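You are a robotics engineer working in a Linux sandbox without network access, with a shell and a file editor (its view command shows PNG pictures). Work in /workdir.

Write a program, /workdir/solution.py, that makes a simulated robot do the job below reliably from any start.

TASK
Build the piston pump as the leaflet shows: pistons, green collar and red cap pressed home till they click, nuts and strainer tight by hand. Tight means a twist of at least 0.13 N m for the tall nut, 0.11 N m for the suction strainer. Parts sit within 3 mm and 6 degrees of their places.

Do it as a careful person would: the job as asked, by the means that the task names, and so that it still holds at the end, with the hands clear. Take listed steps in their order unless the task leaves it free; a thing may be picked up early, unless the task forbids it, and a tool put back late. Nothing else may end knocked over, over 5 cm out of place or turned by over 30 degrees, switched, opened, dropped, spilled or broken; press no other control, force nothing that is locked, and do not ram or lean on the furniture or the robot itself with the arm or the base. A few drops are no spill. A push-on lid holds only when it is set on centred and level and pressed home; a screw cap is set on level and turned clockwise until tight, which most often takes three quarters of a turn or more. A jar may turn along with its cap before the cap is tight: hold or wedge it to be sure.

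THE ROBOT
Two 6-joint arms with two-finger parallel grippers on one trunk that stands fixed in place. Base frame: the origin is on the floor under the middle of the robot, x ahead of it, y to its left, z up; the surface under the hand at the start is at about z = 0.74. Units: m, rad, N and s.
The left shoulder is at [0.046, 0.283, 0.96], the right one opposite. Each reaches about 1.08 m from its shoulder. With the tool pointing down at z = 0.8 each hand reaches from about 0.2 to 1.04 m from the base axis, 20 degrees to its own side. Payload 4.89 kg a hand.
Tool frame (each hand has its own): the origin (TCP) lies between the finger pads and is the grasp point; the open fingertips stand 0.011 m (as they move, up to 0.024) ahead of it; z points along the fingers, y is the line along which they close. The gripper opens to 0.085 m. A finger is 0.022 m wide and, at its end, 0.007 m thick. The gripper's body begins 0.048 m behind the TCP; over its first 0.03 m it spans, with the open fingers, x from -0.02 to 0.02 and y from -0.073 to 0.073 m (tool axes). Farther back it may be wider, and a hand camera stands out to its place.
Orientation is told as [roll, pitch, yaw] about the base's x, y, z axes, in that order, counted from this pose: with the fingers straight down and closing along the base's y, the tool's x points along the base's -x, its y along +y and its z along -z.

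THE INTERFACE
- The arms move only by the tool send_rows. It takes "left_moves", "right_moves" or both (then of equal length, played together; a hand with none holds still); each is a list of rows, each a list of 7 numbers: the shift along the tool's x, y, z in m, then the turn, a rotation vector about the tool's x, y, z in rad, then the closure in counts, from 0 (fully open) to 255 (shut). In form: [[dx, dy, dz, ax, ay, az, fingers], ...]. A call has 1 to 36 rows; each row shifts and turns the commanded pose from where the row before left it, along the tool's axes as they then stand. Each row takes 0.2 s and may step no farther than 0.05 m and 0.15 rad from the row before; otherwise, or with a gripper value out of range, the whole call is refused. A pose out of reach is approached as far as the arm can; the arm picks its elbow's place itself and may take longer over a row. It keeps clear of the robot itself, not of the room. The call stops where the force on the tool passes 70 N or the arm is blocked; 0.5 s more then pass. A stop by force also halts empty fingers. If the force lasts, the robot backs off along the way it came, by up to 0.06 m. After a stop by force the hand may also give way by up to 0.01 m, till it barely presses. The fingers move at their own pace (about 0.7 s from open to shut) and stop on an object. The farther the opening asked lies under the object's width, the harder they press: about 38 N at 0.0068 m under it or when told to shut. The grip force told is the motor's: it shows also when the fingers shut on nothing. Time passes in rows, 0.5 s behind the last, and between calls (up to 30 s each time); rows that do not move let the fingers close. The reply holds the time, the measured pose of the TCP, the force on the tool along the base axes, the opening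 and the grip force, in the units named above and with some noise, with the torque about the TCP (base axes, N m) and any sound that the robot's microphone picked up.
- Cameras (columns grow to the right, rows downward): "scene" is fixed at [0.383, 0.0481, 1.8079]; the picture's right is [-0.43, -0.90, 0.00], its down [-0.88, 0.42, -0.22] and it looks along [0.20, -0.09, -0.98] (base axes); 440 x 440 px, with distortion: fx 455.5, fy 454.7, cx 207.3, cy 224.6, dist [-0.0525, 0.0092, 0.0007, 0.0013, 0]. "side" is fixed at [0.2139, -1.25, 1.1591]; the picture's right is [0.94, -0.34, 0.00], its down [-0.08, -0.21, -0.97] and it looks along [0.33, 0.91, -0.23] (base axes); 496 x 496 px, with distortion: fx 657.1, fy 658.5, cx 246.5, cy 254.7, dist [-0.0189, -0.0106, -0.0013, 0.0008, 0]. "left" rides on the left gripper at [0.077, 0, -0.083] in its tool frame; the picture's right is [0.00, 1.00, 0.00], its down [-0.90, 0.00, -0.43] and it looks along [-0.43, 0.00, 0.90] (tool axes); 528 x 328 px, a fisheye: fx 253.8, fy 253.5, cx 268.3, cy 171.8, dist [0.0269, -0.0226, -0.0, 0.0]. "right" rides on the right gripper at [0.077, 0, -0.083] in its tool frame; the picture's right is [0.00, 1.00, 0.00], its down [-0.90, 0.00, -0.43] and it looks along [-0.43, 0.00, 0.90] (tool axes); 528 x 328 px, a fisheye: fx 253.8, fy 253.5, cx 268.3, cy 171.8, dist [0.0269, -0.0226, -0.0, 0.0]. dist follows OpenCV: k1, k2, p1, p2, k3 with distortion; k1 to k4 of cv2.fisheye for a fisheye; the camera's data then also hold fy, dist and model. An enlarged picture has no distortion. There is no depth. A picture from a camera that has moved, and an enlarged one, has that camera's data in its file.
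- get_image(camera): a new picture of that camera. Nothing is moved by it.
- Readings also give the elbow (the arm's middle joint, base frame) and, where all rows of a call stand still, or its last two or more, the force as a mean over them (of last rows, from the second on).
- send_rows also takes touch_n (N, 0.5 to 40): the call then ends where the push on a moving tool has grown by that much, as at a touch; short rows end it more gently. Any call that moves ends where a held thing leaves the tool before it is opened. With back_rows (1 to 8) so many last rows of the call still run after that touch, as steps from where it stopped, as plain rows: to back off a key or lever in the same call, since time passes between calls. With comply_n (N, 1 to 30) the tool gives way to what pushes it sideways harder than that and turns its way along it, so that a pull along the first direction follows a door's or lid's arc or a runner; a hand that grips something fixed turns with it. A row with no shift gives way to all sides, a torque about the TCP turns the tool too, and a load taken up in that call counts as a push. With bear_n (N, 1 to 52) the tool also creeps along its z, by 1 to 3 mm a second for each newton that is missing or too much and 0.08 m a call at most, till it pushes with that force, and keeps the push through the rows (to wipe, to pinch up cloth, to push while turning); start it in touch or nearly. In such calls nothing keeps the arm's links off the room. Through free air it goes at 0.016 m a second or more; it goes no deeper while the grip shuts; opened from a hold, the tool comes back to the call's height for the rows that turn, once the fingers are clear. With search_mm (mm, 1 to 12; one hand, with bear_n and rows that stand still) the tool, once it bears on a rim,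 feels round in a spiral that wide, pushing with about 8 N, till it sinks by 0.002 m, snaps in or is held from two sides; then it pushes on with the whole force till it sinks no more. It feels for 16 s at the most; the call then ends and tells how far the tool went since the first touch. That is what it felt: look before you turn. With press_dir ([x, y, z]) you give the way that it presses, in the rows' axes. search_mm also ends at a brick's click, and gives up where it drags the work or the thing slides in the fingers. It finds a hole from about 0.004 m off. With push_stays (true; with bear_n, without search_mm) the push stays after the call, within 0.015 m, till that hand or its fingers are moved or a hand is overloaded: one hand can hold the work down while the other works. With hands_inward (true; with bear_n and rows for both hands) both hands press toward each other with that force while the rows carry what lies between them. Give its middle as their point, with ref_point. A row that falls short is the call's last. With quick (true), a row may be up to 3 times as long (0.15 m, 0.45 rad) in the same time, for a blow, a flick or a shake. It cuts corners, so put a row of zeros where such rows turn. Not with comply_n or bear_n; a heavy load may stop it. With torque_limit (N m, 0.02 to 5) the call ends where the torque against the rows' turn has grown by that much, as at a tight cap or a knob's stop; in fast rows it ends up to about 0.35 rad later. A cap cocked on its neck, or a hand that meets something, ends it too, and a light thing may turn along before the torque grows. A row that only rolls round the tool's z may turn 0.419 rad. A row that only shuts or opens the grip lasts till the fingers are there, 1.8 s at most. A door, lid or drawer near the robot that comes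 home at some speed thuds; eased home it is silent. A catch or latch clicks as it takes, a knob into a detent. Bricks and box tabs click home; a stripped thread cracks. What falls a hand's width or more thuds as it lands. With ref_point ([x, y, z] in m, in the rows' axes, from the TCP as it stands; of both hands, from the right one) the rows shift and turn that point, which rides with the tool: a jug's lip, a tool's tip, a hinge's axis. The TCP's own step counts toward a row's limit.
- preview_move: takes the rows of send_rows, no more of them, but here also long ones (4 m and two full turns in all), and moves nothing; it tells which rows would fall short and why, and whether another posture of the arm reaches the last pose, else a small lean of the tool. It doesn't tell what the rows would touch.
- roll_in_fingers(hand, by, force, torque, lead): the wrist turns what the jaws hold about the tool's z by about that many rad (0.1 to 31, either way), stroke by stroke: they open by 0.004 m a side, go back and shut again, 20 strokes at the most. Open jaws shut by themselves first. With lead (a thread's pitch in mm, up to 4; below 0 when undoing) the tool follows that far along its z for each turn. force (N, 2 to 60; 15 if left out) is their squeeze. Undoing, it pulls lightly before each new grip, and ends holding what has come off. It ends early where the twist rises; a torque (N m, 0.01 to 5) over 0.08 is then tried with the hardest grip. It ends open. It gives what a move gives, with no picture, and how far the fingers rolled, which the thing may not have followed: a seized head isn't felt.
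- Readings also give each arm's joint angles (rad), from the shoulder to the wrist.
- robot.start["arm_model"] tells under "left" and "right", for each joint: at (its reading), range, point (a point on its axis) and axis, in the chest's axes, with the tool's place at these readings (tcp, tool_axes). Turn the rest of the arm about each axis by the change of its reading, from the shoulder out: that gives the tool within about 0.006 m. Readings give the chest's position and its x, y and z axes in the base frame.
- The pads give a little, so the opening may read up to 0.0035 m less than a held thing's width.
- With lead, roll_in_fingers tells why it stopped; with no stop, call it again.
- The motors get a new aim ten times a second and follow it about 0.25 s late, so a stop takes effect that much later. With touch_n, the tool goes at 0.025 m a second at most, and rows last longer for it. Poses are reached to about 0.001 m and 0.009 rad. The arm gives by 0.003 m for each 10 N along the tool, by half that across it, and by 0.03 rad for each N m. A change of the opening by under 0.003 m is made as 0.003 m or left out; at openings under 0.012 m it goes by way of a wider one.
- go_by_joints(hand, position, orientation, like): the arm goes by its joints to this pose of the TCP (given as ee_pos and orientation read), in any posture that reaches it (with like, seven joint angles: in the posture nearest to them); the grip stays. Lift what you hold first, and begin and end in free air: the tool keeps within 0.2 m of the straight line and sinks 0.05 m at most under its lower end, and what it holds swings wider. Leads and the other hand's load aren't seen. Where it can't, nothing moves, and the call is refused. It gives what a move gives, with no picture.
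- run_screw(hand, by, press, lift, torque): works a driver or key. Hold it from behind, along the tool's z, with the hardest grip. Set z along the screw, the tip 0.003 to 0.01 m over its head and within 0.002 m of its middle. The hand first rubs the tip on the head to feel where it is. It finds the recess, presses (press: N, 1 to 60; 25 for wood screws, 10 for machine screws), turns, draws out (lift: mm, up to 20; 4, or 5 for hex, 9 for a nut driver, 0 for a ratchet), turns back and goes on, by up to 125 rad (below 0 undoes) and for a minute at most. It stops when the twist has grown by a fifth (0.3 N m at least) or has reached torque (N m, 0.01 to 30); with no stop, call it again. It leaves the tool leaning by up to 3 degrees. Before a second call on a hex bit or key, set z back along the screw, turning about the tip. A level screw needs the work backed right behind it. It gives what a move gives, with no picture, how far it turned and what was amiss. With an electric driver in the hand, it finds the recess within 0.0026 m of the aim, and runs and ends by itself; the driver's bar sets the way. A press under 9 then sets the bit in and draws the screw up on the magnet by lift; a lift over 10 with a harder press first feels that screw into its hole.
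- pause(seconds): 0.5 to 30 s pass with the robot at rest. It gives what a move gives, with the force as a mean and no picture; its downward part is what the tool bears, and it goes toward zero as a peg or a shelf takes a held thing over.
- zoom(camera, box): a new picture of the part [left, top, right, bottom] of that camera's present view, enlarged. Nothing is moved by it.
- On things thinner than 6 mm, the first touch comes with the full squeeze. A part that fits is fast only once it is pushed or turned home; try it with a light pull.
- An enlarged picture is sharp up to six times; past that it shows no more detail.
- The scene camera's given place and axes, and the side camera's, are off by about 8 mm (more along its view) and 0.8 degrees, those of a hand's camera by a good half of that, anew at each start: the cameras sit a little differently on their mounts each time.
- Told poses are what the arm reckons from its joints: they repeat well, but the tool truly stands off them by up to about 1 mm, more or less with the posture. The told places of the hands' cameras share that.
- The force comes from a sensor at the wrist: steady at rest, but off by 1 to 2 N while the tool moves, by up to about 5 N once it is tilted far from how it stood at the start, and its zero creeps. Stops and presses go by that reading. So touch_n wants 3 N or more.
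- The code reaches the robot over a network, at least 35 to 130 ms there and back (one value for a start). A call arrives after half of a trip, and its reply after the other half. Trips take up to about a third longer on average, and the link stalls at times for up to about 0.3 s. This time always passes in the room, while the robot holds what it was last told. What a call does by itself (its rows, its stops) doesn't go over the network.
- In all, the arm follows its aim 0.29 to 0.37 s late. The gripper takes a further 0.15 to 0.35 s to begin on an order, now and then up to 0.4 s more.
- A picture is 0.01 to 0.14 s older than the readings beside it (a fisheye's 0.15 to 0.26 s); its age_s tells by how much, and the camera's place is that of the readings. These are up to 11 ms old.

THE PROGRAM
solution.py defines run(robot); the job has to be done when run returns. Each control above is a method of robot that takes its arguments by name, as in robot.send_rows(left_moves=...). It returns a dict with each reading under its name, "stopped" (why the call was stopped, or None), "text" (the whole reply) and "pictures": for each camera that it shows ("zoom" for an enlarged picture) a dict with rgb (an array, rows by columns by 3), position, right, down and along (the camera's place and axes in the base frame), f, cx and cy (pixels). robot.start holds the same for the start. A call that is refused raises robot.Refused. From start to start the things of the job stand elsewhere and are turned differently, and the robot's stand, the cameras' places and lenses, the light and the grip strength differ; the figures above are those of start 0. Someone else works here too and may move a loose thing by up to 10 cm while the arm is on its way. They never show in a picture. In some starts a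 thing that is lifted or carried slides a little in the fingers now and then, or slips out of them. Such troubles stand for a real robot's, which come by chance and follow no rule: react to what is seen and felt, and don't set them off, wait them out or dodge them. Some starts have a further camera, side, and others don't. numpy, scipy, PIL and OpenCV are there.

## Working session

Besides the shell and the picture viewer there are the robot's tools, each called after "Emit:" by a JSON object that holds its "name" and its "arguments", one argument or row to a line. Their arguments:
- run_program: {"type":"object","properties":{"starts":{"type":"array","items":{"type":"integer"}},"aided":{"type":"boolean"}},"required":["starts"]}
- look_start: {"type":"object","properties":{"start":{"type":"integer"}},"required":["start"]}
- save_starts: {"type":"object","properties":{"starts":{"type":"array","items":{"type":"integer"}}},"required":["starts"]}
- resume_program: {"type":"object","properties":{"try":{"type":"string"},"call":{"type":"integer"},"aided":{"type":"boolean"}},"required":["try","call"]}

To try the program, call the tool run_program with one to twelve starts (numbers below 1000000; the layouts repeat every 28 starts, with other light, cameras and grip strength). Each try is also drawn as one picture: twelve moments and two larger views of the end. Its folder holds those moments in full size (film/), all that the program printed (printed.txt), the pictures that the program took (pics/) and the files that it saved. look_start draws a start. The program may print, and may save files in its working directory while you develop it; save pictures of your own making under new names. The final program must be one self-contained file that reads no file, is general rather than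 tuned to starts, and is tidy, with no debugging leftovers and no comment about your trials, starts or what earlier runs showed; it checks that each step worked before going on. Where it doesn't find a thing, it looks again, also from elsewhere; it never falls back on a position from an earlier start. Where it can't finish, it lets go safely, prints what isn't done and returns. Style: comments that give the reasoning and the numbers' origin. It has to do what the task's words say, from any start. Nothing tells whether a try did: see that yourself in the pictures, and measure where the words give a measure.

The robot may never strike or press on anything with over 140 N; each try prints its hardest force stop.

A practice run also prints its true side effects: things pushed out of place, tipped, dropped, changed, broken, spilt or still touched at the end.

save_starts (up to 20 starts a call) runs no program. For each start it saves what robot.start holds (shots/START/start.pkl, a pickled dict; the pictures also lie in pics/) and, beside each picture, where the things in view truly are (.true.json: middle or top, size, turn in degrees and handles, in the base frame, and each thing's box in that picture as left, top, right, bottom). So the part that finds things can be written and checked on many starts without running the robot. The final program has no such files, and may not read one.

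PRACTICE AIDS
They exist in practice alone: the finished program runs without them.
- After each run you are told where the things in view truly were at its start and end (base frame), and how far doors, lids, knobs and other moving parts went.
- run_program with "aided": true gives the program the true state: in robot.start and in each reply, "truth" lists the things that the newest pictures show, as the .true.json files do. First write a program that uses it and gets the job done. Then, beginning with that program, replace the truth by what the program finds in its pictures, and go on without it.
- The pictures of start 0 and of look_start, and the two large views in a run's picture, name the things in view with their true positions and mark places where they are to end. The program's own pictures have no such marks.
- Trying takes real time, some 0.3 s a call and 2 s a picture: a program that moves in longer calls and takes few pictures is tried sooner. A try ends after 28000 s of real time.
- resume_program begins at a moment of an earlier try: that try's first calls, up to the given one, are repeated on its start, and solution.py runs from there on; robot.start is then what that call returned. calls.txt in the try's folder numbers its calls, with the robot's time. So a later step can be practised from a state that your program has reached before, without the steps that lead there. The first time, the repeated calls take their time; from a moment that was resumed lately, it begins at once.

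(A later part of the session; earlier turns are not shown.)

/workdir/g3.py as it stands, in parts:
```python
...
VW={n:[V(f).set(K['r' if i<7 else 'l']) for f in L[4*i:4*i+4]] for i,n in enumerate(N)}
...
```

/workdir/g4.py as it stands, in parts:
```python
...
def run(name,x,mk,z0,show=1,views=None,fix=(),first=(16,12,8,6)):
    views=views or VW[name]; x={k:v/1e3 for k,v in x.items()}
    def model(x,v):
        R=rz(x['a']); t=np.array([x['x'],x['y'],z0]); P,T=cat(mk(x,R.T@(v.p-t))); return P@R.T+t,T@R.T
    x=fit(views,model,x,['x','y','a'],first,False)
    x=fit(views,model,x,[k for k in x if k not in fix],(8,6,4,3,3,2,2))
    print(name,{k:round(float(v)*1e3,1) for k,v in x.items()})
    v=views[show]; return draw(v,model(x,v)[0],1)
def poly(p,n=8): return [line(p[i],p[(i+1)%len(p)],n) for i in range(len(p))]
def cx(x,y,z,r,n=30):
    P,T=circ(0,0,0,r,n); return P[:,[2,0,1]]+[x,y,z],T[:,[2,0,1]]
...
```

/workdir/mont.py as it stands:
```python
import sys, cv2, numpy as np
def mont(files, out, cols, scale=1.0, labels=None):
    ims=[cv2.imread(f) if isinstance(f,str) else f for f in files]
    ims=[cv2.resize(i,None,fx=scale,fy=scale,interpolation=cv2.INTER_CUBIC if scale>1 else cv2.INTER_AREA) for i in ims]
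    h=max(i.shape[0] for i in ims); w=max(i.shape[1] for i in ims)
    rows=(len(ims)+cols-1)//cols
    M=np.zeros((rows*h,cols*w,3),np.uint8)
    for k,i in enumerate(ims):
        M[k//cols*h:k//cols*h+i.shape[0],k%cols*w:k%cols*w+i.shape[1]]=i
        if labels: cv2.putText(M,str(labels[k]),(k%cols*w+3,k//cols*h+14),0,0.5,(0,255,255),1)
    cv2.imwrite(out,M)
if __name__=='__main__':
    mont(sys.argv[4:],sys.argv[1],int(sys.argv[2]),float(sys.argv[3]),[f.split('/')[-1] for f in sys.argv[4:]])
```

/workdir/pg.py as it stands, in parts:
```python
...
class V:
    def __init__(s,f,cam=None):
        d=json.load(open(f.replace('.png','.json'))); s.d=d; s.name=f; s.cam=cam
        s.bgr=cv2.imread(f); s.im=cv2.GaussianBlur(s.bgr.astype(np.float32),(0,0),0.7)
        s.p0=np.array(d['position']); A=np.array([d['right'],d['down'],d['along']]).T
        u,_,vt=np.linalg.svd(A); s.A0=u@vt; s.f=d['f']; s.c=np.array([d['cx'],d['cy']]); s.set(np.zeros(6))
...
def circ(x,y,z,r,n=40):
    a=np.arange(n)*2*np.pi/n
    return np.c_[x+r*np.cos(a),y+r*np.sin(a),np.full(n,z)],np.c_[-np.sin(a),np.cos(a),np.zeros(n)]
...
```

View /workdir/v/a.png

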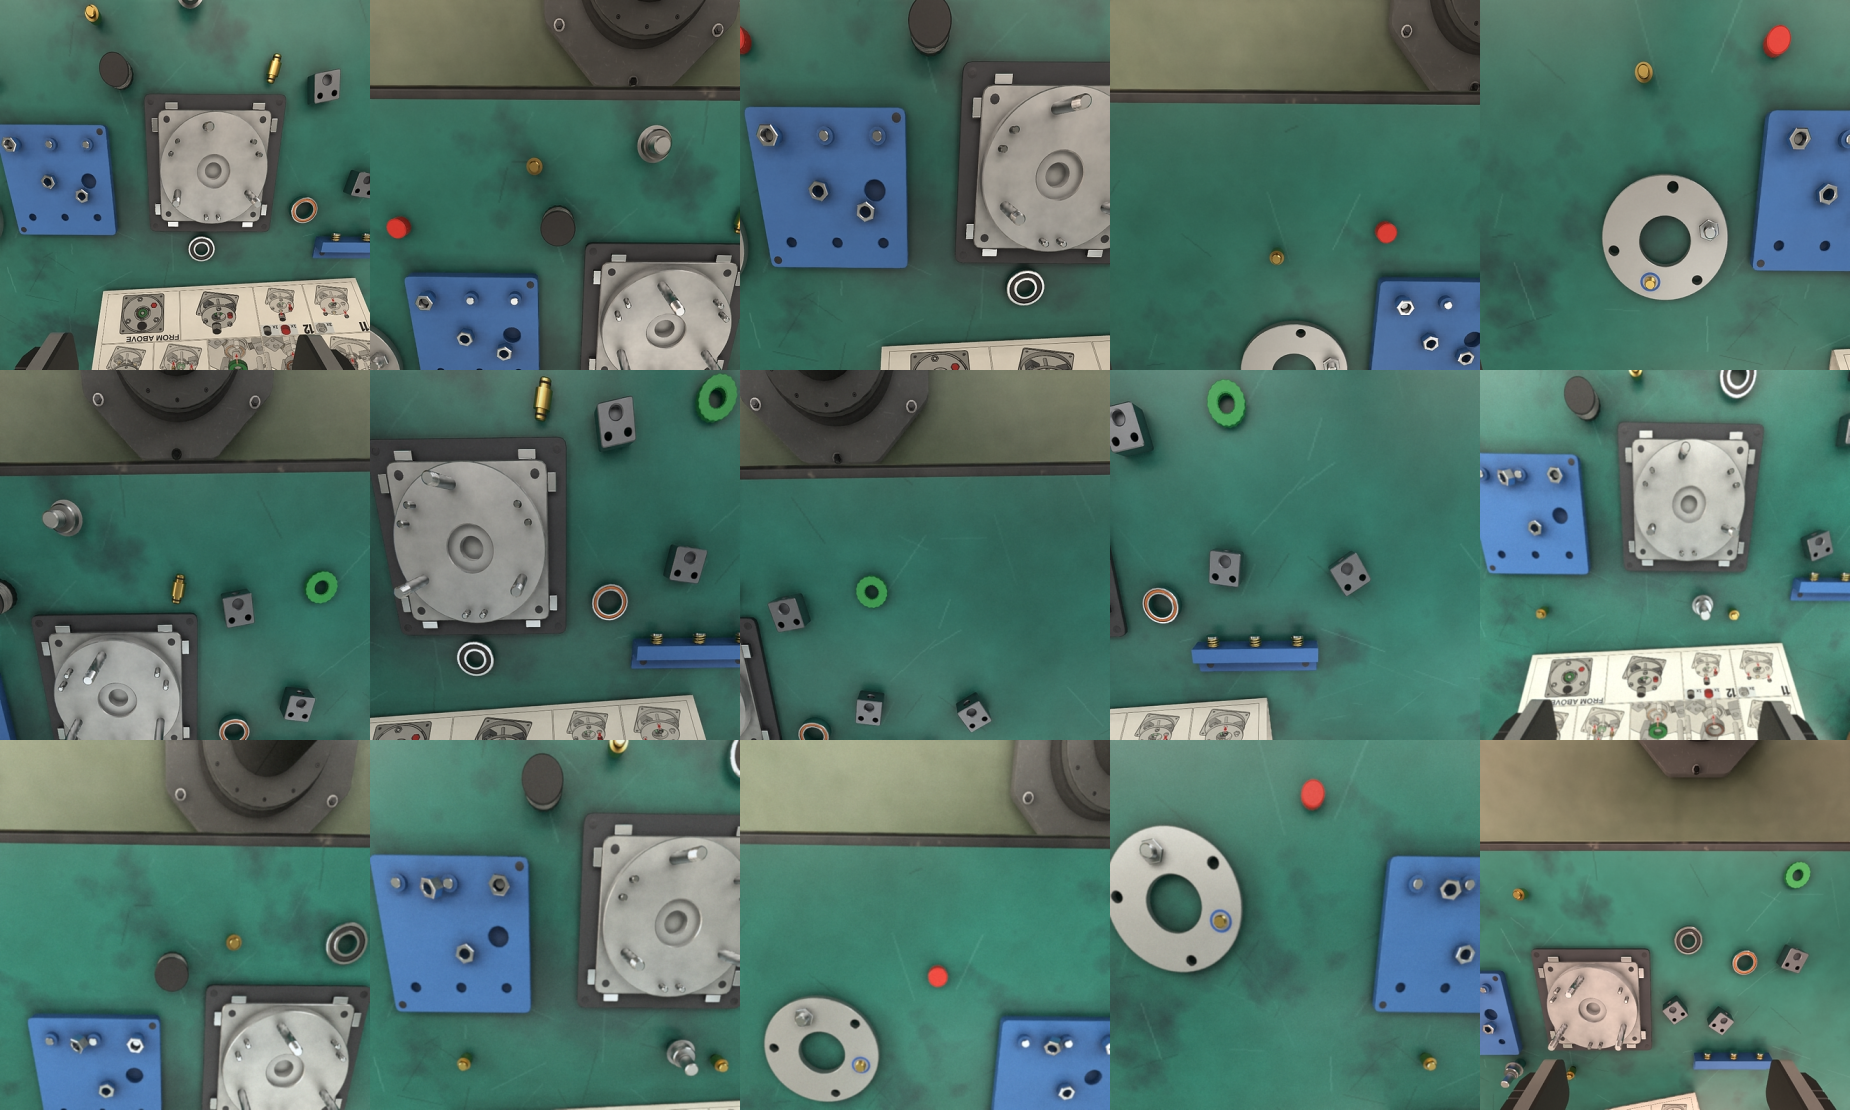

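```bash
mkdir -p /workdir/src; cd /workdir; cat > src/a_geometry.py <<'E'
"""Builds the piston pump in the order of its leaflet.

Each hand camera is first calibrated on the pump's housing. Every part is then found by fitting a
model of its edges to enlarged pictures, picked, measured again between the fingers, put in its place
by feel, and checked there before the next one is fetched.

Lengths are in mm and angles in rad, except at the robot's interface. A pose is a 4 x 4 matrix in the
base frame. The parts' dimensions were measured from pictures taken from several sides.
"""
import cv2
import numpy as np
from scipy.spatial.transform import Rotation

DEG = np.pi / 180
UP = np.array([0., 0., 1.])


# ---------------------------------------------------------------------------------------- poses

def pose(at=(0, 0, 0), yaw=0., pitch=0., roll=0.):
    matrix = np.eye(4)
    matrix[:3, :3] = Rotation.from_euler("xyz", [roll, pitch, yaw]).as_matrix()
    matrix[:3, 3] = at
    return matrix


def nudge(six):
    """The pose of a small shift (first three numbers) and turn (last three, a rotation vector)."""
    matrix = np.eye(4)
    matrix[:3, :3] = cv2.Rodrigues(np.asarray(six[3:], float))[0]
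    matrix[:3, 3] = six[:3]
    return matrix


def inverse(frame):
    return np.linalg.inv(frame)


def apply(frame, points):
    return np.asarray(points, float) @ frame[:3, :3].T + frame[:3, 3]


def origin(frame):
    return frame[:3, 3].copy()


def shifted(frame, by):
    return pose(by) @ frame


def yaw_of(frame):
    return np.arctan2(frame[1, 0], frame[0, 0])


def tilt_of(frame):
    return np.arccos(np.clip(frame[2, 2], -1, 1))


def wrap(angle, period=2 * np.pi):
    return (angle + period / 2) % period - period / 2


def polar(radius, angle, z=0.):
    return np.array([radius * np.cos(angle), radius * np.sin(angle), z])


def length(vector):
    return float(np.linalg.norm(vector))


def span(reach, step):
    """Evenly spaced values from -reach to reach, with 0 among them."""
    count = int(round(reach / step))
    return np.arange(-count, count + 1) * step


def grid(reach, step, axes=((1, 0, 0), (0, 1, 0))):
    """Shifts that fill a disc in the plane of two axes."""
    a, b = (v.ravel() for v in np.meshgrid(span(reach, step), span(reach, step)))
    return (np.c_[a, b] @ np.asarray(axes, float))[np.hypot(a, b) <= reach + step / 2]


# --------------------------------------------------------------------------------------- shapes

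class Shape:
    """What a camera can see of a thing: its edges, and the solids that may hide them."""
    SKIN = 0.3                                   # solids are this much thinner than their edges
    RAY = np.geomspace(0.7, 130, 30)             # where a line of sight is tested for solids

    def __init__(self, spacing=2.):
        self.spacing = spacing
        self.points, self.tangents = np.zeros((0, 3)), np.zeros((0, 3))
        self.walls, self.solids = [], []

    def _add(self, points, tangents):
        self.points = np.vstack([self.points, points])
        self.tangents = np.vstack([self.tangents, tangents])
        return self

    def _segment(self, a, b):
        a, b = np.asarray(a, float), np.asarray(b, float)
        count = max(2, int(length(b - a) / self.spacing))
        share = (np.arange(count)[:, None] + 0.5) / count
        return a + (b - a) * share, np.tile((b - a) / length(b - a), (count, 1))

    def line(self, a, b):
        return self._add(*self._segment(a, b))

    def circle(self, radius, z, at=(0, 0), frame=np.eye(4)):
        a = np.linspace(0, 2 * np.pi, max(14, int(2 * np.pi * radius / self.spacing)), endpoint=False)
        points = np.c_[at[0] + radius * np.cos(a), at[1] + radius * np.sin(a), np.full(len(a), z)]
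        return self._add(apply(frame, points), np.c_[-np.sin(a), np.cos(a), 0 * a] @ frame[:3, :3].T)

    def polygon(self, corners, z, rounding=0.):
        """The sides of a polygon, without their ends where the corners are rounded."""
        corners = np.c_[corners, np.full(len(corners), z)]
        for a, b in zip(corners, np.roll(corners, -1, axis=0)):
            trim = (b - a) / length(b - a) * rounding
            self.line(a + trim, b - trim)
        return self

    def drum(self, profile, at=(0, 0), bore=0., outline=True):
        """A turned solid; the profile is a list of (radius, z), rising."""
        radii, heights = np.array(profile, float).T

        def inside(p):
            r = np.hypot(p[..., 0] - at[0], p[..., 1] - at[1])
            return ((p[..., 2] > heights[0] + self.SKIN) & (p[..., 2] < heights[-1] - self.SKIN)
                    & (r < np.interp(p[..., 2], heights, radii) - self.SKIN) & (r >= bore + self.SKIN * (bore > 0)))
        self.solids.append(inside)
        if outline:
            self.walls += [(np.array(at, float), r0, z0 + 0.5, z1 - 0.5)
                           for (r0, z0), (r1, z1) in zip(profile, profile[1:]) if r0 == r1 and z1 - z0 > 3]
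        return self

    def prism(self, corners, z0, z1):
        """A convex upright solid; the corners run anticlockwise."""
        corners = np.asarray(corners, float)
        sides = np.roll(corners, -1, axis=0) - corners
        normals = np.c_[sides[:, 1], -sides[:, 0]] / np.linalg.norm(sides, axis=1)[:, None]
        limits = (normals * corners).sum(axis=1) - self.SKIN
        self.solids.append(lambda p: (p[..., 2] > z0 + self.SKIN) & (p[..., 2] < z1 - self.SKIN)
                           & (p[..., :2] @ normals.T < limits).all(axis=-1))
        return self

    def contains(self, points):
        return np.any([inside(points) for inside in self.solids], axis=0)

    def seen(self, frame, view, others=()):
        """The edges that the view can show when the thing stands at frame: points and tangents in the
        thing's own axes. others lists the (shape, pose) of things that may be in the way."""
        eye = apply(inverse(frame), view.eye)
        parts = [(self.points, self.tangents)]
        for at, radius, z0, z1 in self.walls:
            dx, dy = eye[:2] - at
            if np.hypot(dx, dy) > 2 * radius:
                half = np.arccos(radius / np.hypot(dx, dy))
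                for angle in np.arctan2(dy, dx) + np.array([-half, half]):
                    parts.append(self._segment(polar(radius, angle, z0) + [*at, 0], polar(radius, angle, z1) + [*at, 0]))
        points, tangents = (np.vstack(column) for column in zip(*parts))
        sight = (eye - points) / np.linalg.norm(eye - points, axis=1)[:, None]
        rays = points[:, None] + sight[:, None] * self.RAY[:, None]
        hidden = self.contains(rays).any(axis=1) | (np.abs((sight * tangents).sum(axis=1)) > 0.97)
        for shape, where in [*others, *view.fingers]:
            hidden |= shape.contains(apply(inverse(where) @ frame, rays)).any(axis=1)
        shown = ~hidden & view.holds(apply(frame, points))
        return points[shown], tangents[shown]


def rectangle(x0, x1, y0, y1):
    return [(x0, y0), (x1, y0), (x1, y1), (x0, y1)]


def hexagon(across_flats, at=(0, 0)):
    return [polar(across_flats / np.sqrt(3), k * 60 * DEG)[:2] + at for k in range(6)]


def tip_depth(opening):
    """How far the fingertips stand ahead of the TCP: they swing on 57.5 mm links whose pivots lie
    5.7 mm outside the pads of the shut gripper; 11 mm when open, 24.5 mm at the most."""
    return np.sqrt(57.5 ** 2 - (opening / 2 - 5.7) ** 2) - 33.0


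def finger_shape(opening):
    """The fingers in the hand's axes (x ahead, z up): pads, their backs, and the links above them."""
    shape, tip = Shape(), -tip_depth(opening)
    for side in (-1, 1):
        for half_width, inner, outer, z0, z1 in ((11.8, -0.4, 8.5, tip - 0.8, tip + 40), (9, 0, 15, tip + 8, tip + 45),
                                                 (21, -1.5, 45, tip + 36, 90)):
            y0, y1 = sorted([side * (opening / 2 + inner), side * (opening / 2 + outer)])
            shape.prism(rectangle(-half_width, half_width, y0, y1), z0, z1)
    return shape

E
cat > src/c_vision.py <<'E'

# --------------------------------------------------------------------------------------- vision

class View:
    """An enlarged (so undistorted) picture of a hand camera."""

    def __init__(self, picture, hand_pose, opening, mount_error=np.eye(4), white=np.ones(3)):
        self.rgb = picture["rgb"].astype(np.float32)
        self.smooth = cv2.GaussianBlur(self.rgb, (0, 0), 0.8)
        self.f, self.centre = picture["f"], np.array([picture["cx"], picture["cy"]])
        self.told = pose(np.array(picture["position"]) * 1000)
        self.told[:3, :3] = Rotation.from_matrix(
            np.array([picture["right"], picture["down"], picture["along"]]).T).as_matrix()
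        self.hand_pose, self.white = hand_pose, white
        self.fingers = [(finger_shape(opening), hand_pose)]
        self.fields = {}
        self.correct(mount_error)

    def correct(self, mount_error):
        self.camera = self.told @ mount_error
        self.eye = origin(self.camera)

    def project(self, points):
        q = (points - self.eye) @ self.camera[:3, :3]
        return self.centre + self.f * q[..., :2] / np.maximum(q[..., 2:], 1)

    def project_edges(self, points, tangents):
        """The edges' pixels and their normals in the picture."""
        pixels = self.project(points)
        along = self.project(points + 0.1 * tangents) - pixels
        return pixels, np.c_[along[:, 1], -along[:, 0]] / np.linalg.norm(along, axis=1)[:, None]

    def holds(self, points, margin=4):
        pixels = self.project(points)
        return ((pixels > margin) & (pixels < np.array(self.rgb.shape[1::-1]) - 1 - margin)).all(axis=-1)

    def pixel_size(self, point):
        return length(point - self.eye) / self.f

    def colours(self, points):
        """White-balanced colours at these points; NaN outside the picture."""
        pixels = self.project(points).astype(np.float32).reshape(-1, points.shape[-2], 2)
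        found = cv2.remap(self.smooth, pixels, None, cv2.INTER_LINEAR, borderValue=(np.nan,) * 3)
        return found.reshape(points.shape) / self.white

    def field(self, blur):
        """Edge direction at each pixel as (cos, sin) of twice its angle, of length 1 at a clear edge and
        0 in smooth shading. It depends neither on the brightness nor on which side is the brighter."""
        blur = max(round(blur * 4) / 4, 0.5)
        if blur not in self.fields:
            image = cv2.GaussianBlur(self.rgb, (0, 0), max(0.7, 0.6 * blur))
            gx, gy = (cv2.Sobel(image, cv2.CV_32F, *d, scale=1 / 8) for d in ((1, 0), (0, 1)))
            xx, yy, xy = ((a * b).sum(axis=2) for a, b in ((gx, gx), (gy, gy), (gx, gy)))
            faint = (8 / max(1.3, blur)) ** 2            # a step of some 15 grey levels counts half
            field = np.dstack([xx - yy, 2 * xy]) / (xx + yy + faint)[..., None]
            self.fields[blur] = cv2.GaussianBlur(field, (0, 0), 0.4 * blur)
        return self.fields[blur]

    def edges_near(self, points, tangents, reach):
        """For each model edge, the picture's clearest edge within reach pixels across it: its pixel, the
        normal, and a weight that is 0 where there is none."""
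        pixels, normals = self.project_edges(points, tangents)
        steps = span(reach + 1, 0.5)
        across = pixels[:, None] + normals[:, None] * steps[:, None]
        along = normals[:, None, ::-1] * [-1, 1]
        profile = sum(cv2.remap(self.smooth, (across + k * along).astype(np.float32), None, cv2.INTER_CUBIC,
                                borderMode=cv2.BORDER_REPLICATE) for k in (-1, 0, 1)) / 3
        slope = np.linalg.norm(profile[:, 2:] - profile[:, :-2], axis=2)
        before, peak, after, steps = slope[:, :-2], slope[:, 1:-1], slope[:, 2:], steps[2:-2]
        merit = np.where((peak >= before) & (peak > after), np.sqrt(peak) * np.exp(-(steps / reach) ** 2), 0)
        best = np.arange(len(points)), merit.argmax(axis=1)
        a, b, c = before[best], peak[best], after[best]
        offset = steps[best[1]] + np.clip(0.25 * (a - c) / np.minimum(a - 2 * b + c, -1e-6), -0.25, 0.25)
        return pixels + normals * offset[:, None], normals, (merit[best] > 0) * np.clip((b - 3) / 12, 0, 1)


def scan(view, shape, frames, shifts, step, others=(), most=120):
    """Tries the shape at each of the frames, moved by each of the shifts (step apart). Returns for each
    frame the best (score, pose), best first; the score is 1 if the picture shows every edge."""
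    field = view.field(step / view.pixel_size(origin(frames[0])))
    results = []
    for frame in frames:
        points, tangents = shape.seen(frame, view, others)
        if len(points) < 12:
            continue
        some = np.linspace(0, len(points) - 1, min(most, len(points))).astype(int)
        points = apply(frame, points[some])
        _, n = view.project_edges(points, tangents[some] @ frame[:3, :3].T)
        wanted = np.c_[n[:, 0] ** 2 - n[:, 1] ** 2, 2 * n[:, 0] * n[:, 1]].astype(np.float32).ravel()
        base = ((points - view.eye) @ view.camera[:3, :3]).astype(np.float32)
        moves = (shifts @ view.camera[:3, :3]).astype(np.float32)
        scores = []
        for first in range(0, len(moves), 4000):
            x, y, z = (moves[first:first + 4000, k, None] + base[:, k] for k in range(3))
            found = cv2.remap(field, x / z * np.float32(view.f) + np.float32(view.centre[0]),
                              y / z * np.float32(view.f) + np.float32(view.centre[1]), cv2.INTER_LINEAR)
            scores.append(found.reshape(len(x), -1) @ wanted / len(points))
        scores = np.concatenate(scores)
        results.append((float(scores.max()), shifted(frame, shifts[scores.argmax()])))
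    return sorted(results, key=lambda result: -result[0])


def adjust(views, shape, place, leeway, reaches, others=()):
    """Least squares on the edges. place(x, view) gives the shape's pose for the unknowns x (and may
    correct the view); leeway is how far each unknown is expected from 0, in its own unit. Returns x and
    the share of the model's edges that the pictures show within a pixel."""
    leeway = np.asarray(leeway, float)
    x = np.zeros(len(leeway))
    for reach in reaches:
        matches = []
        for view in views:
            frame = place(x, view)
            points, tangents = shape.seen(frame, view, others)
            if len(points):
                matches.append((view, points, *view.edges_near(apply(frame, points), tangents @ frame[:3, :3].T, reach)))
        if not matches:
            return x, 0.

        def misfit(trial):
            return np.concatenate([((view.project(apply(place(trial, view), points)) - pixels) * normals).sum(axis=1)
                                   for view, points, pixels, normals, _ in matches])
        clear = np.concatenate([match[4] for match in matches])
        error = misfit(x)
        slopes = np.array([misfit(x + 1e-3 * unit) - error for unit in np.diag(leeway)]).T / 1e-3
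        step = np.zeros(len(x))
        for _ in range(6):
            weight = clear / (1 + ((error + slopes @ step) / (0.35 * reach)) ** 2) ** 2
            # Neighbouring edge points err together, so that about 25 of them count as one measurement.
            normal = slopes.T @ (slopes * weight[:, None]) + 25 * np.eye(len(x))
            step = -np.linalg.solve(normal, slopes.T @ (weight * error) + 25 * x / leeway)
        x = x + step * leeway
    return x, float(np.mean((np.abs(misfit(x)) < 1) & (clear > 0.15)))


def refine(view, shape, frame, leeway, axes=np.eye(4), pivot=(0, 0, 0), others=()):
    """Fits one thing in one view. leeway is for shifts along and turns about the given axes; the turns
    are about the pivot, a point of the thing. Returns the share of edges found, and the pose."""
    about = axes.copy()
    about[:3, 3] = apply(frame, pivot)
    rest = inverse(about) @ frame
    start = float(np.clip(0.7 / view.pixel_size(origin(frame)), 2, 5))
    x, share = adjust([view], shape, lambda x, _: about @ nudge(x) @ rest, leeway,
                      (start, start, (start + 2) / 2, 2, 2, 2), others)
    return share, about @ nudge(x) @ rest

E
cat > src/b_parts.py <<'E'

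# --------------------------------------------------------------- the fixtures, and the pump's plan
# The housing's axes: origin on the bench under its middle, x towards the element of the leaflet's step 4.

DECK = 34.                                       # the housing's top, over the bench
SEAT = 26.3                                      # the floor of the main bearing's seat
STUD_CIRCLE, STUD_TOP = 55., 99.
STUD_ANGLES = np.array([60, -60, 192]) * DEG     # uneven, so that the ring fits one way only
ELEMENT_ANGLES = np.array([0, 120, -120]) * DEG
DOWEL_CIRCLE, DOWEL_SPACING = 59.5, 17.


def housing_shape():
    shape = Shape(spacing=4.)
    shape.polygon(rectangle(-91, 91, -91, 91), 7.3, rounding=12).prism(rectangle(-91, 91, -91, 91), 0, 7.3)
    shape.prism(rectangle(-72, 72, -72, 72), 7, 15.2)
    for x, y in rectangle(-62, 62, -62, 62):
        shape.circle(4.1, 15.2, (x, y))
    shape.circle(70, DECK).drum([(71, 15), (71, DECK - 1), (70, DECK)], bore=21.2, outline=False)
    shape.circle(22.15, DECK).circle(11.15, SEAT)
    for angle in STUD_ANGLES:
        at = polar(STUD_CIRCLE, angle)[:2]
        shape.drum([(4.87, DECK + 8), (4.87, STUD_TOP - 18), (5, STUD_TOP)], at).circle(4.2, STUD_TOP, at)
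    for angle in ELEMENT_ANGLES:
        for side in (-1, 1):
            at = apply(pose(yaw=angle), [DOWEL_CIRCLE, side * DOWEL_SPACING / 2, 0])[:2]
            shape.drum([(2.96, DECK + 2), (2.96, DECK + 15)], at).circle(2, DECK + 16, at)
    return shape


HOUSING = housing_shape()

E
cat > dev.py <<'E'
import glob,pickle,time,cv2,numpy as np
from mont import mont
np.set_printoptions(suppress=True,linewidth=170,precision=2)
exec(''.join(open(f).read() for f in sorted(glob.glob('/workdir/src/[a-z]_*.py'))))
def over(view,shape,frame,others=(),scale=1,im=None,col=(0,0,255)):
    if im is None: im=cv2.resize(view.rgb.astype(np.uint8)[...,::-1],None,fx=scale,fy=scale,interpolation=cv2.INTER_CUBIC)
    P,_=shape.seen(frame,view,others)
    for u in (view.project(apply(frame,P))+.5)*scale-.5: cv2.circle(im,(int(u[0]*16),int(u[1]*16)),14,col,-1,cv2.LINE_AA,4)
    return im
def hpose(r,h):
    o=r[h+'_orientation']; return pose(np.array(r[h+'_ee_pos'])*1e3,o[2],o[1],o[0])
def mkview(i,*a): return View(i[3],hpose(i[2],i[1]),i[2][i[1]+'_grip_width']*1e3,*a)
E
cat > t1.py <<'E'
from dev import *
def find_housing(view):
    rim=Shape(4.).circle(70.5,DECK).circle(22,DECK).circle(11.15,SEAT).drum([(71,15),(71,DECK-1)],bore=21,outline=False)
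    ray=view.camera[:3,:3]@np.r_[(np.array([264,264])-view.centre)/view.f,1]; mid=view.eye+ray*(740-view.eye[2])/ray[2]
    s,f=scan(view,rim,[pose(mid)],grid(300,2.5),2.5)[0]
    r=scan(view,HOUSING,[pose(origin(f),a) for a in span(np.pi,4*DEG)],grid(6,2),2,most=300)
    return s,r[0]
def calibrate(views,h):
    def place(x,v): v.correct(nudge(x[:6])); return shifted(h,x[6:9])@pose(yaw=x[9])
    # each view alone first
    own=[]
    for v in views:
        best=max((scan(v,HOUSING,[shifted(h,[0,0,dz])@pose(yaw=a) for a in span(3*DEG,1.5*DEG)],grid(24,1.5),1.5,most=250)[0] for dz in span(15,3)),key=lambda r:r[0])
        sh,f=refine(v,HOUSING,best[1],[3,3,3,.02,.02,.02]); own.append(f); print(round(best[0],2),round(sh,2),end='; ')
    pts=HOUSING.points[::10]
    from scipy.optimize import least_squares
    tg=[v.project(apply(f,pts)) for v,f in zip(views,own)]
    lee=np.array([5,5,8,.01,.01,.01,20,20,20,.05])
    def res(x):
        out=[]
        for v,t in zip(views,tg): fr=place(x*lee,v); out.append((v.project(apply(fr,pts))-t).ravel())
        return np.concatenate(out+[3*x])
    x0=least_squares(res,np.zeros(10),loss='soft_l1').x*lee
    x,sh=adjust(views,HOUSING,lambda x,v:place(x0+x,v),lee,(3,2,2,2))
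    x+=x0
    return nudge(x[:6]),place(x,views[0]),sh,x
for d in sorted(glob.glob('runs/*/data.pkl')):
    H,T,idx=pickle.load(open(d,'rb')); t=time.time()
    v=mkview(idx[0]); s,(s2,h)=find_housing(v); print(d,round(s,2),round(s2,2),origin(h)-H*1e3,round(yaw_of(h)/DEG),time.time()-t)
    out={}
    for hand in('right','left'):
        t=time.time(); views=[mkview(i) for i in idx if i[0]=='cal' and i[1]==hand]
        m,h,sh,x=calibrate(views,h); print('\n ',hand,x[:3],x[3:6]*1e3,origin(h)-H*1e3,round(yaw_of(h)*1e3,1),round(sh,2),round(time.time()-t,1))
        for v in views: v.correct(m)
        w=np.median(np.concatenate([v.colours(apply(h,[polar(r,a,DECK) for r in(30,38,45) for a in span(3,.3)])) for v in views]),axis=0); print('  white',w)
        out[hand]=(m,h,w)
    pickle.dump(out,open(d.replace('data','cal'),'wb'))
E
sed -i 's/return np.concatenate(\[((view.project(apply(place(trial, view), points)) - pixels) \* normals).sum(axis=1)/return np.concatenate([((view.project(apply(place(trial, view), points)) - pixels) * normals).sum(axis=1)/' src/c_vision.py; python3 t1.py
```

```text
runs/010_start11/data.pkl 0.85 0.62 [-1.85  2.54  0.  ] 0 0.814023494720459
0.65 0.9; 0.65 0.9; 0.61 0.88; 0.63 0.92; 0.6 0.89; 
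  right [ 0.13 -2.54  0.94] [-7.04 -2.99 -9.55] [-1.43  0.63  0.12] 0.8 0.89 4.1
  white [166.2  160.1  151.28]
0.57 0.89; 0.59 0.91; 0.63 0.88; 0.61 0.91; 0.56 0.87; 
  left [-1.39 -0.84 -6.55] [-5.55 -2.76  7.  ] [ 1.26 -0.83 -1.54] 2.4 0.87 4.0
  white [159.65 161.13 157.33]
runs/010_start12/data.pkl 0.72 0.49 [-2.48  3.66  0.  ] 0 0.8602550029754639
0.66 0.88; 0.66 0.88; 0.58 0.88; 0.66 0.9; 0.58 0.88; 
  right [ -2.93  -0.48 -11.2 ] [-4.79 -5.35 -4.24] [-1.94 -0.75 -0.24] -4.2 0.86 4.0
  white [173.8  175.36 177.63]
0.63 0.88; 0.67 0.92; 0.59 0.85; 0.62 0.89; 0.57 0.88; 
  left [-2.96 -3.65  0.34] [-9.47 -0.71 -2.98] [ 1.44 -0.13 -2.15] 3.9 0.87 3.7
  white [172.58 169.71 164.6 ]
runs/010_start25/data.pkl 0.79 0.58 [ 3.65 -6.98  0.  ] 0 1.0001137256622314
0.67 0.85; 0.64 0.84; 0.58 0.84; 0.64 0.9; 0.64 0.87; 
  right [ 1.54 -2.25 -7.65] [ -2.8   11.06 -10.34] [-0.71 -1.15  0.47] 2.9 0.85 3.9
  white [178.42 178.61 171.26]
0.66 0.86; 0.69 0.85; 0.67 0.82; 0.7 0.88; 0.6 0.83; 
  left [-1.69 -1.44 -0.91] [0.25 2.06 8.88] [-0.22  0.68 -1.1 ] -1.7 0.84 3.9
  white [202.85 196.74 182.92]
runs/010_start27/data.pkl 0.7 0.52 [-2.67  3.1   0.  ] 0 0.8860211372375488
0.7 0.92; 0.72 0.87; 0.65 0.92; 0.69 0.93; 0.66 0.9; 
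  right [-1.42  1.52 -9.43] [-5.65  2.9  -1.88] [ 1.81 -0.27  0.51] 3.7 0.89 3.9
  white [221.15 194.27 180.42]
0.68 0.86; 0.65 0.88; 0.65 0.86; 0.62 0.94; 0.63 0.86; 
  left [-0.05 -1.18 -0.5 ] [-8.59 -7.58  5.11] [-1.12 -0.49 -0.56] 0.1 0.86 3.9
  white [178.34 176.45 167.8 ]
```

```bash
cd /workdir; cat > g5.py <<'E'
from g4 import *
o=[]
def ring(x,eye):
    l=[circ(0,0,x['z'],x['R'],60),circ(0,0,x['z'],x['r'])]
    for a in(60,-60,192): l+=[circ(.055*np.cos(np.radians(a)),.055*np.sin(np.radians(a)),x['z'],.0056,20)]
    k=x['af']/np.cos(np.pi/6)
    l+=poly([(x['cx']+k*np.cos(i*np.pi/3+x['ha']),x['cy']+k*np.sin(i*np.pi/3+x['ha']),x['hz']) for i in range(6)],4)
    l+=[circ(.047,0,x['z'],.011),circ(.047,0,x['z'],.0084),circ(.047,0,x['nz'],x['nr'],20),circ(x['cx'],x['cy'],x['cz'],x['cr'],20),sil(x['cx'],x['cy'],.02,.027,x['cs'],eye),sil(.047,0,.014,.02,x['ns'],eye)]
    return l
o+=[run('ring',dict(x=725.9,y=-550.9,a=-1201.8,z=12,R=65.7,r=27,nz=21.5,nr=4.7,cx=-27.6,cy=38,cz=29,cr=4.7,cs=6,ns=6,af=9.5,hz=17,ha=0),ring,.7407,3,first=(4,))]
def shaft(x,eye):
    e=x['e']; l=[circ(0,0,x['zt'],x['rt']),circ(e,0,x['zc'],x['rc']),circ(e,0,x['zc']-.001,x['rc2']),circ(e,0,x['zf'],x['rf'])]
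    if np.hypot(*eye[:2])>.04:
        l=[l[0]]+[(P[m],T[m]) for P,T in l[1:] for m in [np.c_[T[:,1],-T[:,0]]@eye[:2]>-.4*np.hypot(*eye[:2])]]
        l+=[sil(0,0,.046,.062,.007,eye),sil(0,0,.003,.012,.00995,eye)]
    return l
o+=[run('shaft',dict(x=718.9,y=-94.1,a=1240,e=2,zt=64,rt=5.8,zc=38.5,rc=11.4,rc2=12.4,zf=24,rf=15.5),shaft,.7410,1,first=(8,6))]
def rack(x,eye):
    a,b,z=x['l'],x['w'],x['z']
    l=poly([(a,b,z),(-a,b,z),(-a,-b,z),(a,-b,z)],20)
    for k in(-1,0,1):
        for q in('h0','h1'):
            P,T=cx(-x[q],k*x['sp'],x['pz'],.007); m=cx(0,0,0,1)[0][:,2]>.1; l+=[(P[m],T[m])]
    return l
o+=[run('rack',dict(x=694.9,y=70.4,a=0,l=8,w=68.2,z=27.7,h0=20.8,h1=18.4,sp=46,pz=17.2),rack,.7389,1,views=VW['piston']+VW['rack'],first=(4,))]
def el(x,eye):
    a,b,z=x['l'],x['w'],x['z']
    l=poly([(a,b,z),(-a,b,z),(-a,-b,z),(a,-b,z)])+poly([(a-x['c'],b-x['c'],.026),(-a+x['c'],b-x['c'],.026),(-a+x['c'],-b+x['c'],.026),(a-x['c'],-b+x['c'],.026)])+[circ(x['px'],0,.026,x['pr']),circ(x['px'],0,x['pz2'],x['pr2'])]+[circ(x['dx'],s*x['dy'],.026,x['dr'],20) for s in(1,-1)]+[circ(x['dx'],s*x['dy'],.0255,x['dr2'],20) for s in(1,-1)]
    if eye[0]<-.05: l+=[cx(-.016,0,x['bz'],x['br']),cx(-.015,0,x['bz'],x['br2'])]
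    return l
el_=run('el',dict(x=476.4,y=3,a=-590,l=16,w=15,c=.7,z=25.3,px=-6,pr=6.2,pr2=5.2,pz2=25,dx=9.3,dy=8.5,dr=3.7,dr2=3.25,bz=15,br=5.2,br2=4.2),el,.7387,3,first=(4,))
o+=[el_]
mont([cv2.resize(i[c[1]:c[1]+264,c[0]:c[0]+264],None,fx=1.8,fy=1.8,interpolation=cv2.INTER_CUBIC) for i,c in zip(o,((100,180),(130,170),(130,110),(130,130)))],'v/a.png',4)
E
python3 g5.py
```

```text
inl 0.84 med 0.28
ring {'x': 726.0, 'y': -550.7, 'a': -1201.6, 'z': 12.0, 'R': 65.4, 'r': 27.0, 'nz': 21.1, 'nr': 4.7, 'cx': -27.8, 'cy': 38.1, 'cz': 29.1, 'cr': 4.8, 'cs': 6.0, 'ns': 5.9, 'af': 10.3, 'hz': 16.6, 'ha': 20.8}
inl 0.66 med 0.44
shaft {'x': 718.9, 'y': -94.0, 'a': 1352.6, 'e': 1.9, 'zt': 64.1, 'rt': 5.8, 'zc': 38.0, 'rc': 11.1, 'rc2': 12.3, 'zf': 23.9, 'rf': 15.5}
inl 0.5 med 0.49
rack {'x': 694.9, 'y': 70.4, 'a': -1.9, 'l': 8.0, 'w': 68.2, 'z': 27.7, 'h0': 20.2, 'h1': 17.5, 'sp': 46.3, 'pz': 16.2}
inl 0.61 med 0.4
el {'x': 476.6, 'y': 2.8, 'a': -600.5, 'l': 15.8, 'w': 14.3, 'c': 0.0, 'z': 26.0, 'px': -6.4, 'pr': 6.2, 'pr2': 5.2, 'pz2': 24.9, 'dx': 9.1, 'dy': 8.5, 'dr': 3.2, 'dr2': 3.2, 'bz': 14.3, 'br': 5.2, 'br2': 4.1}
```

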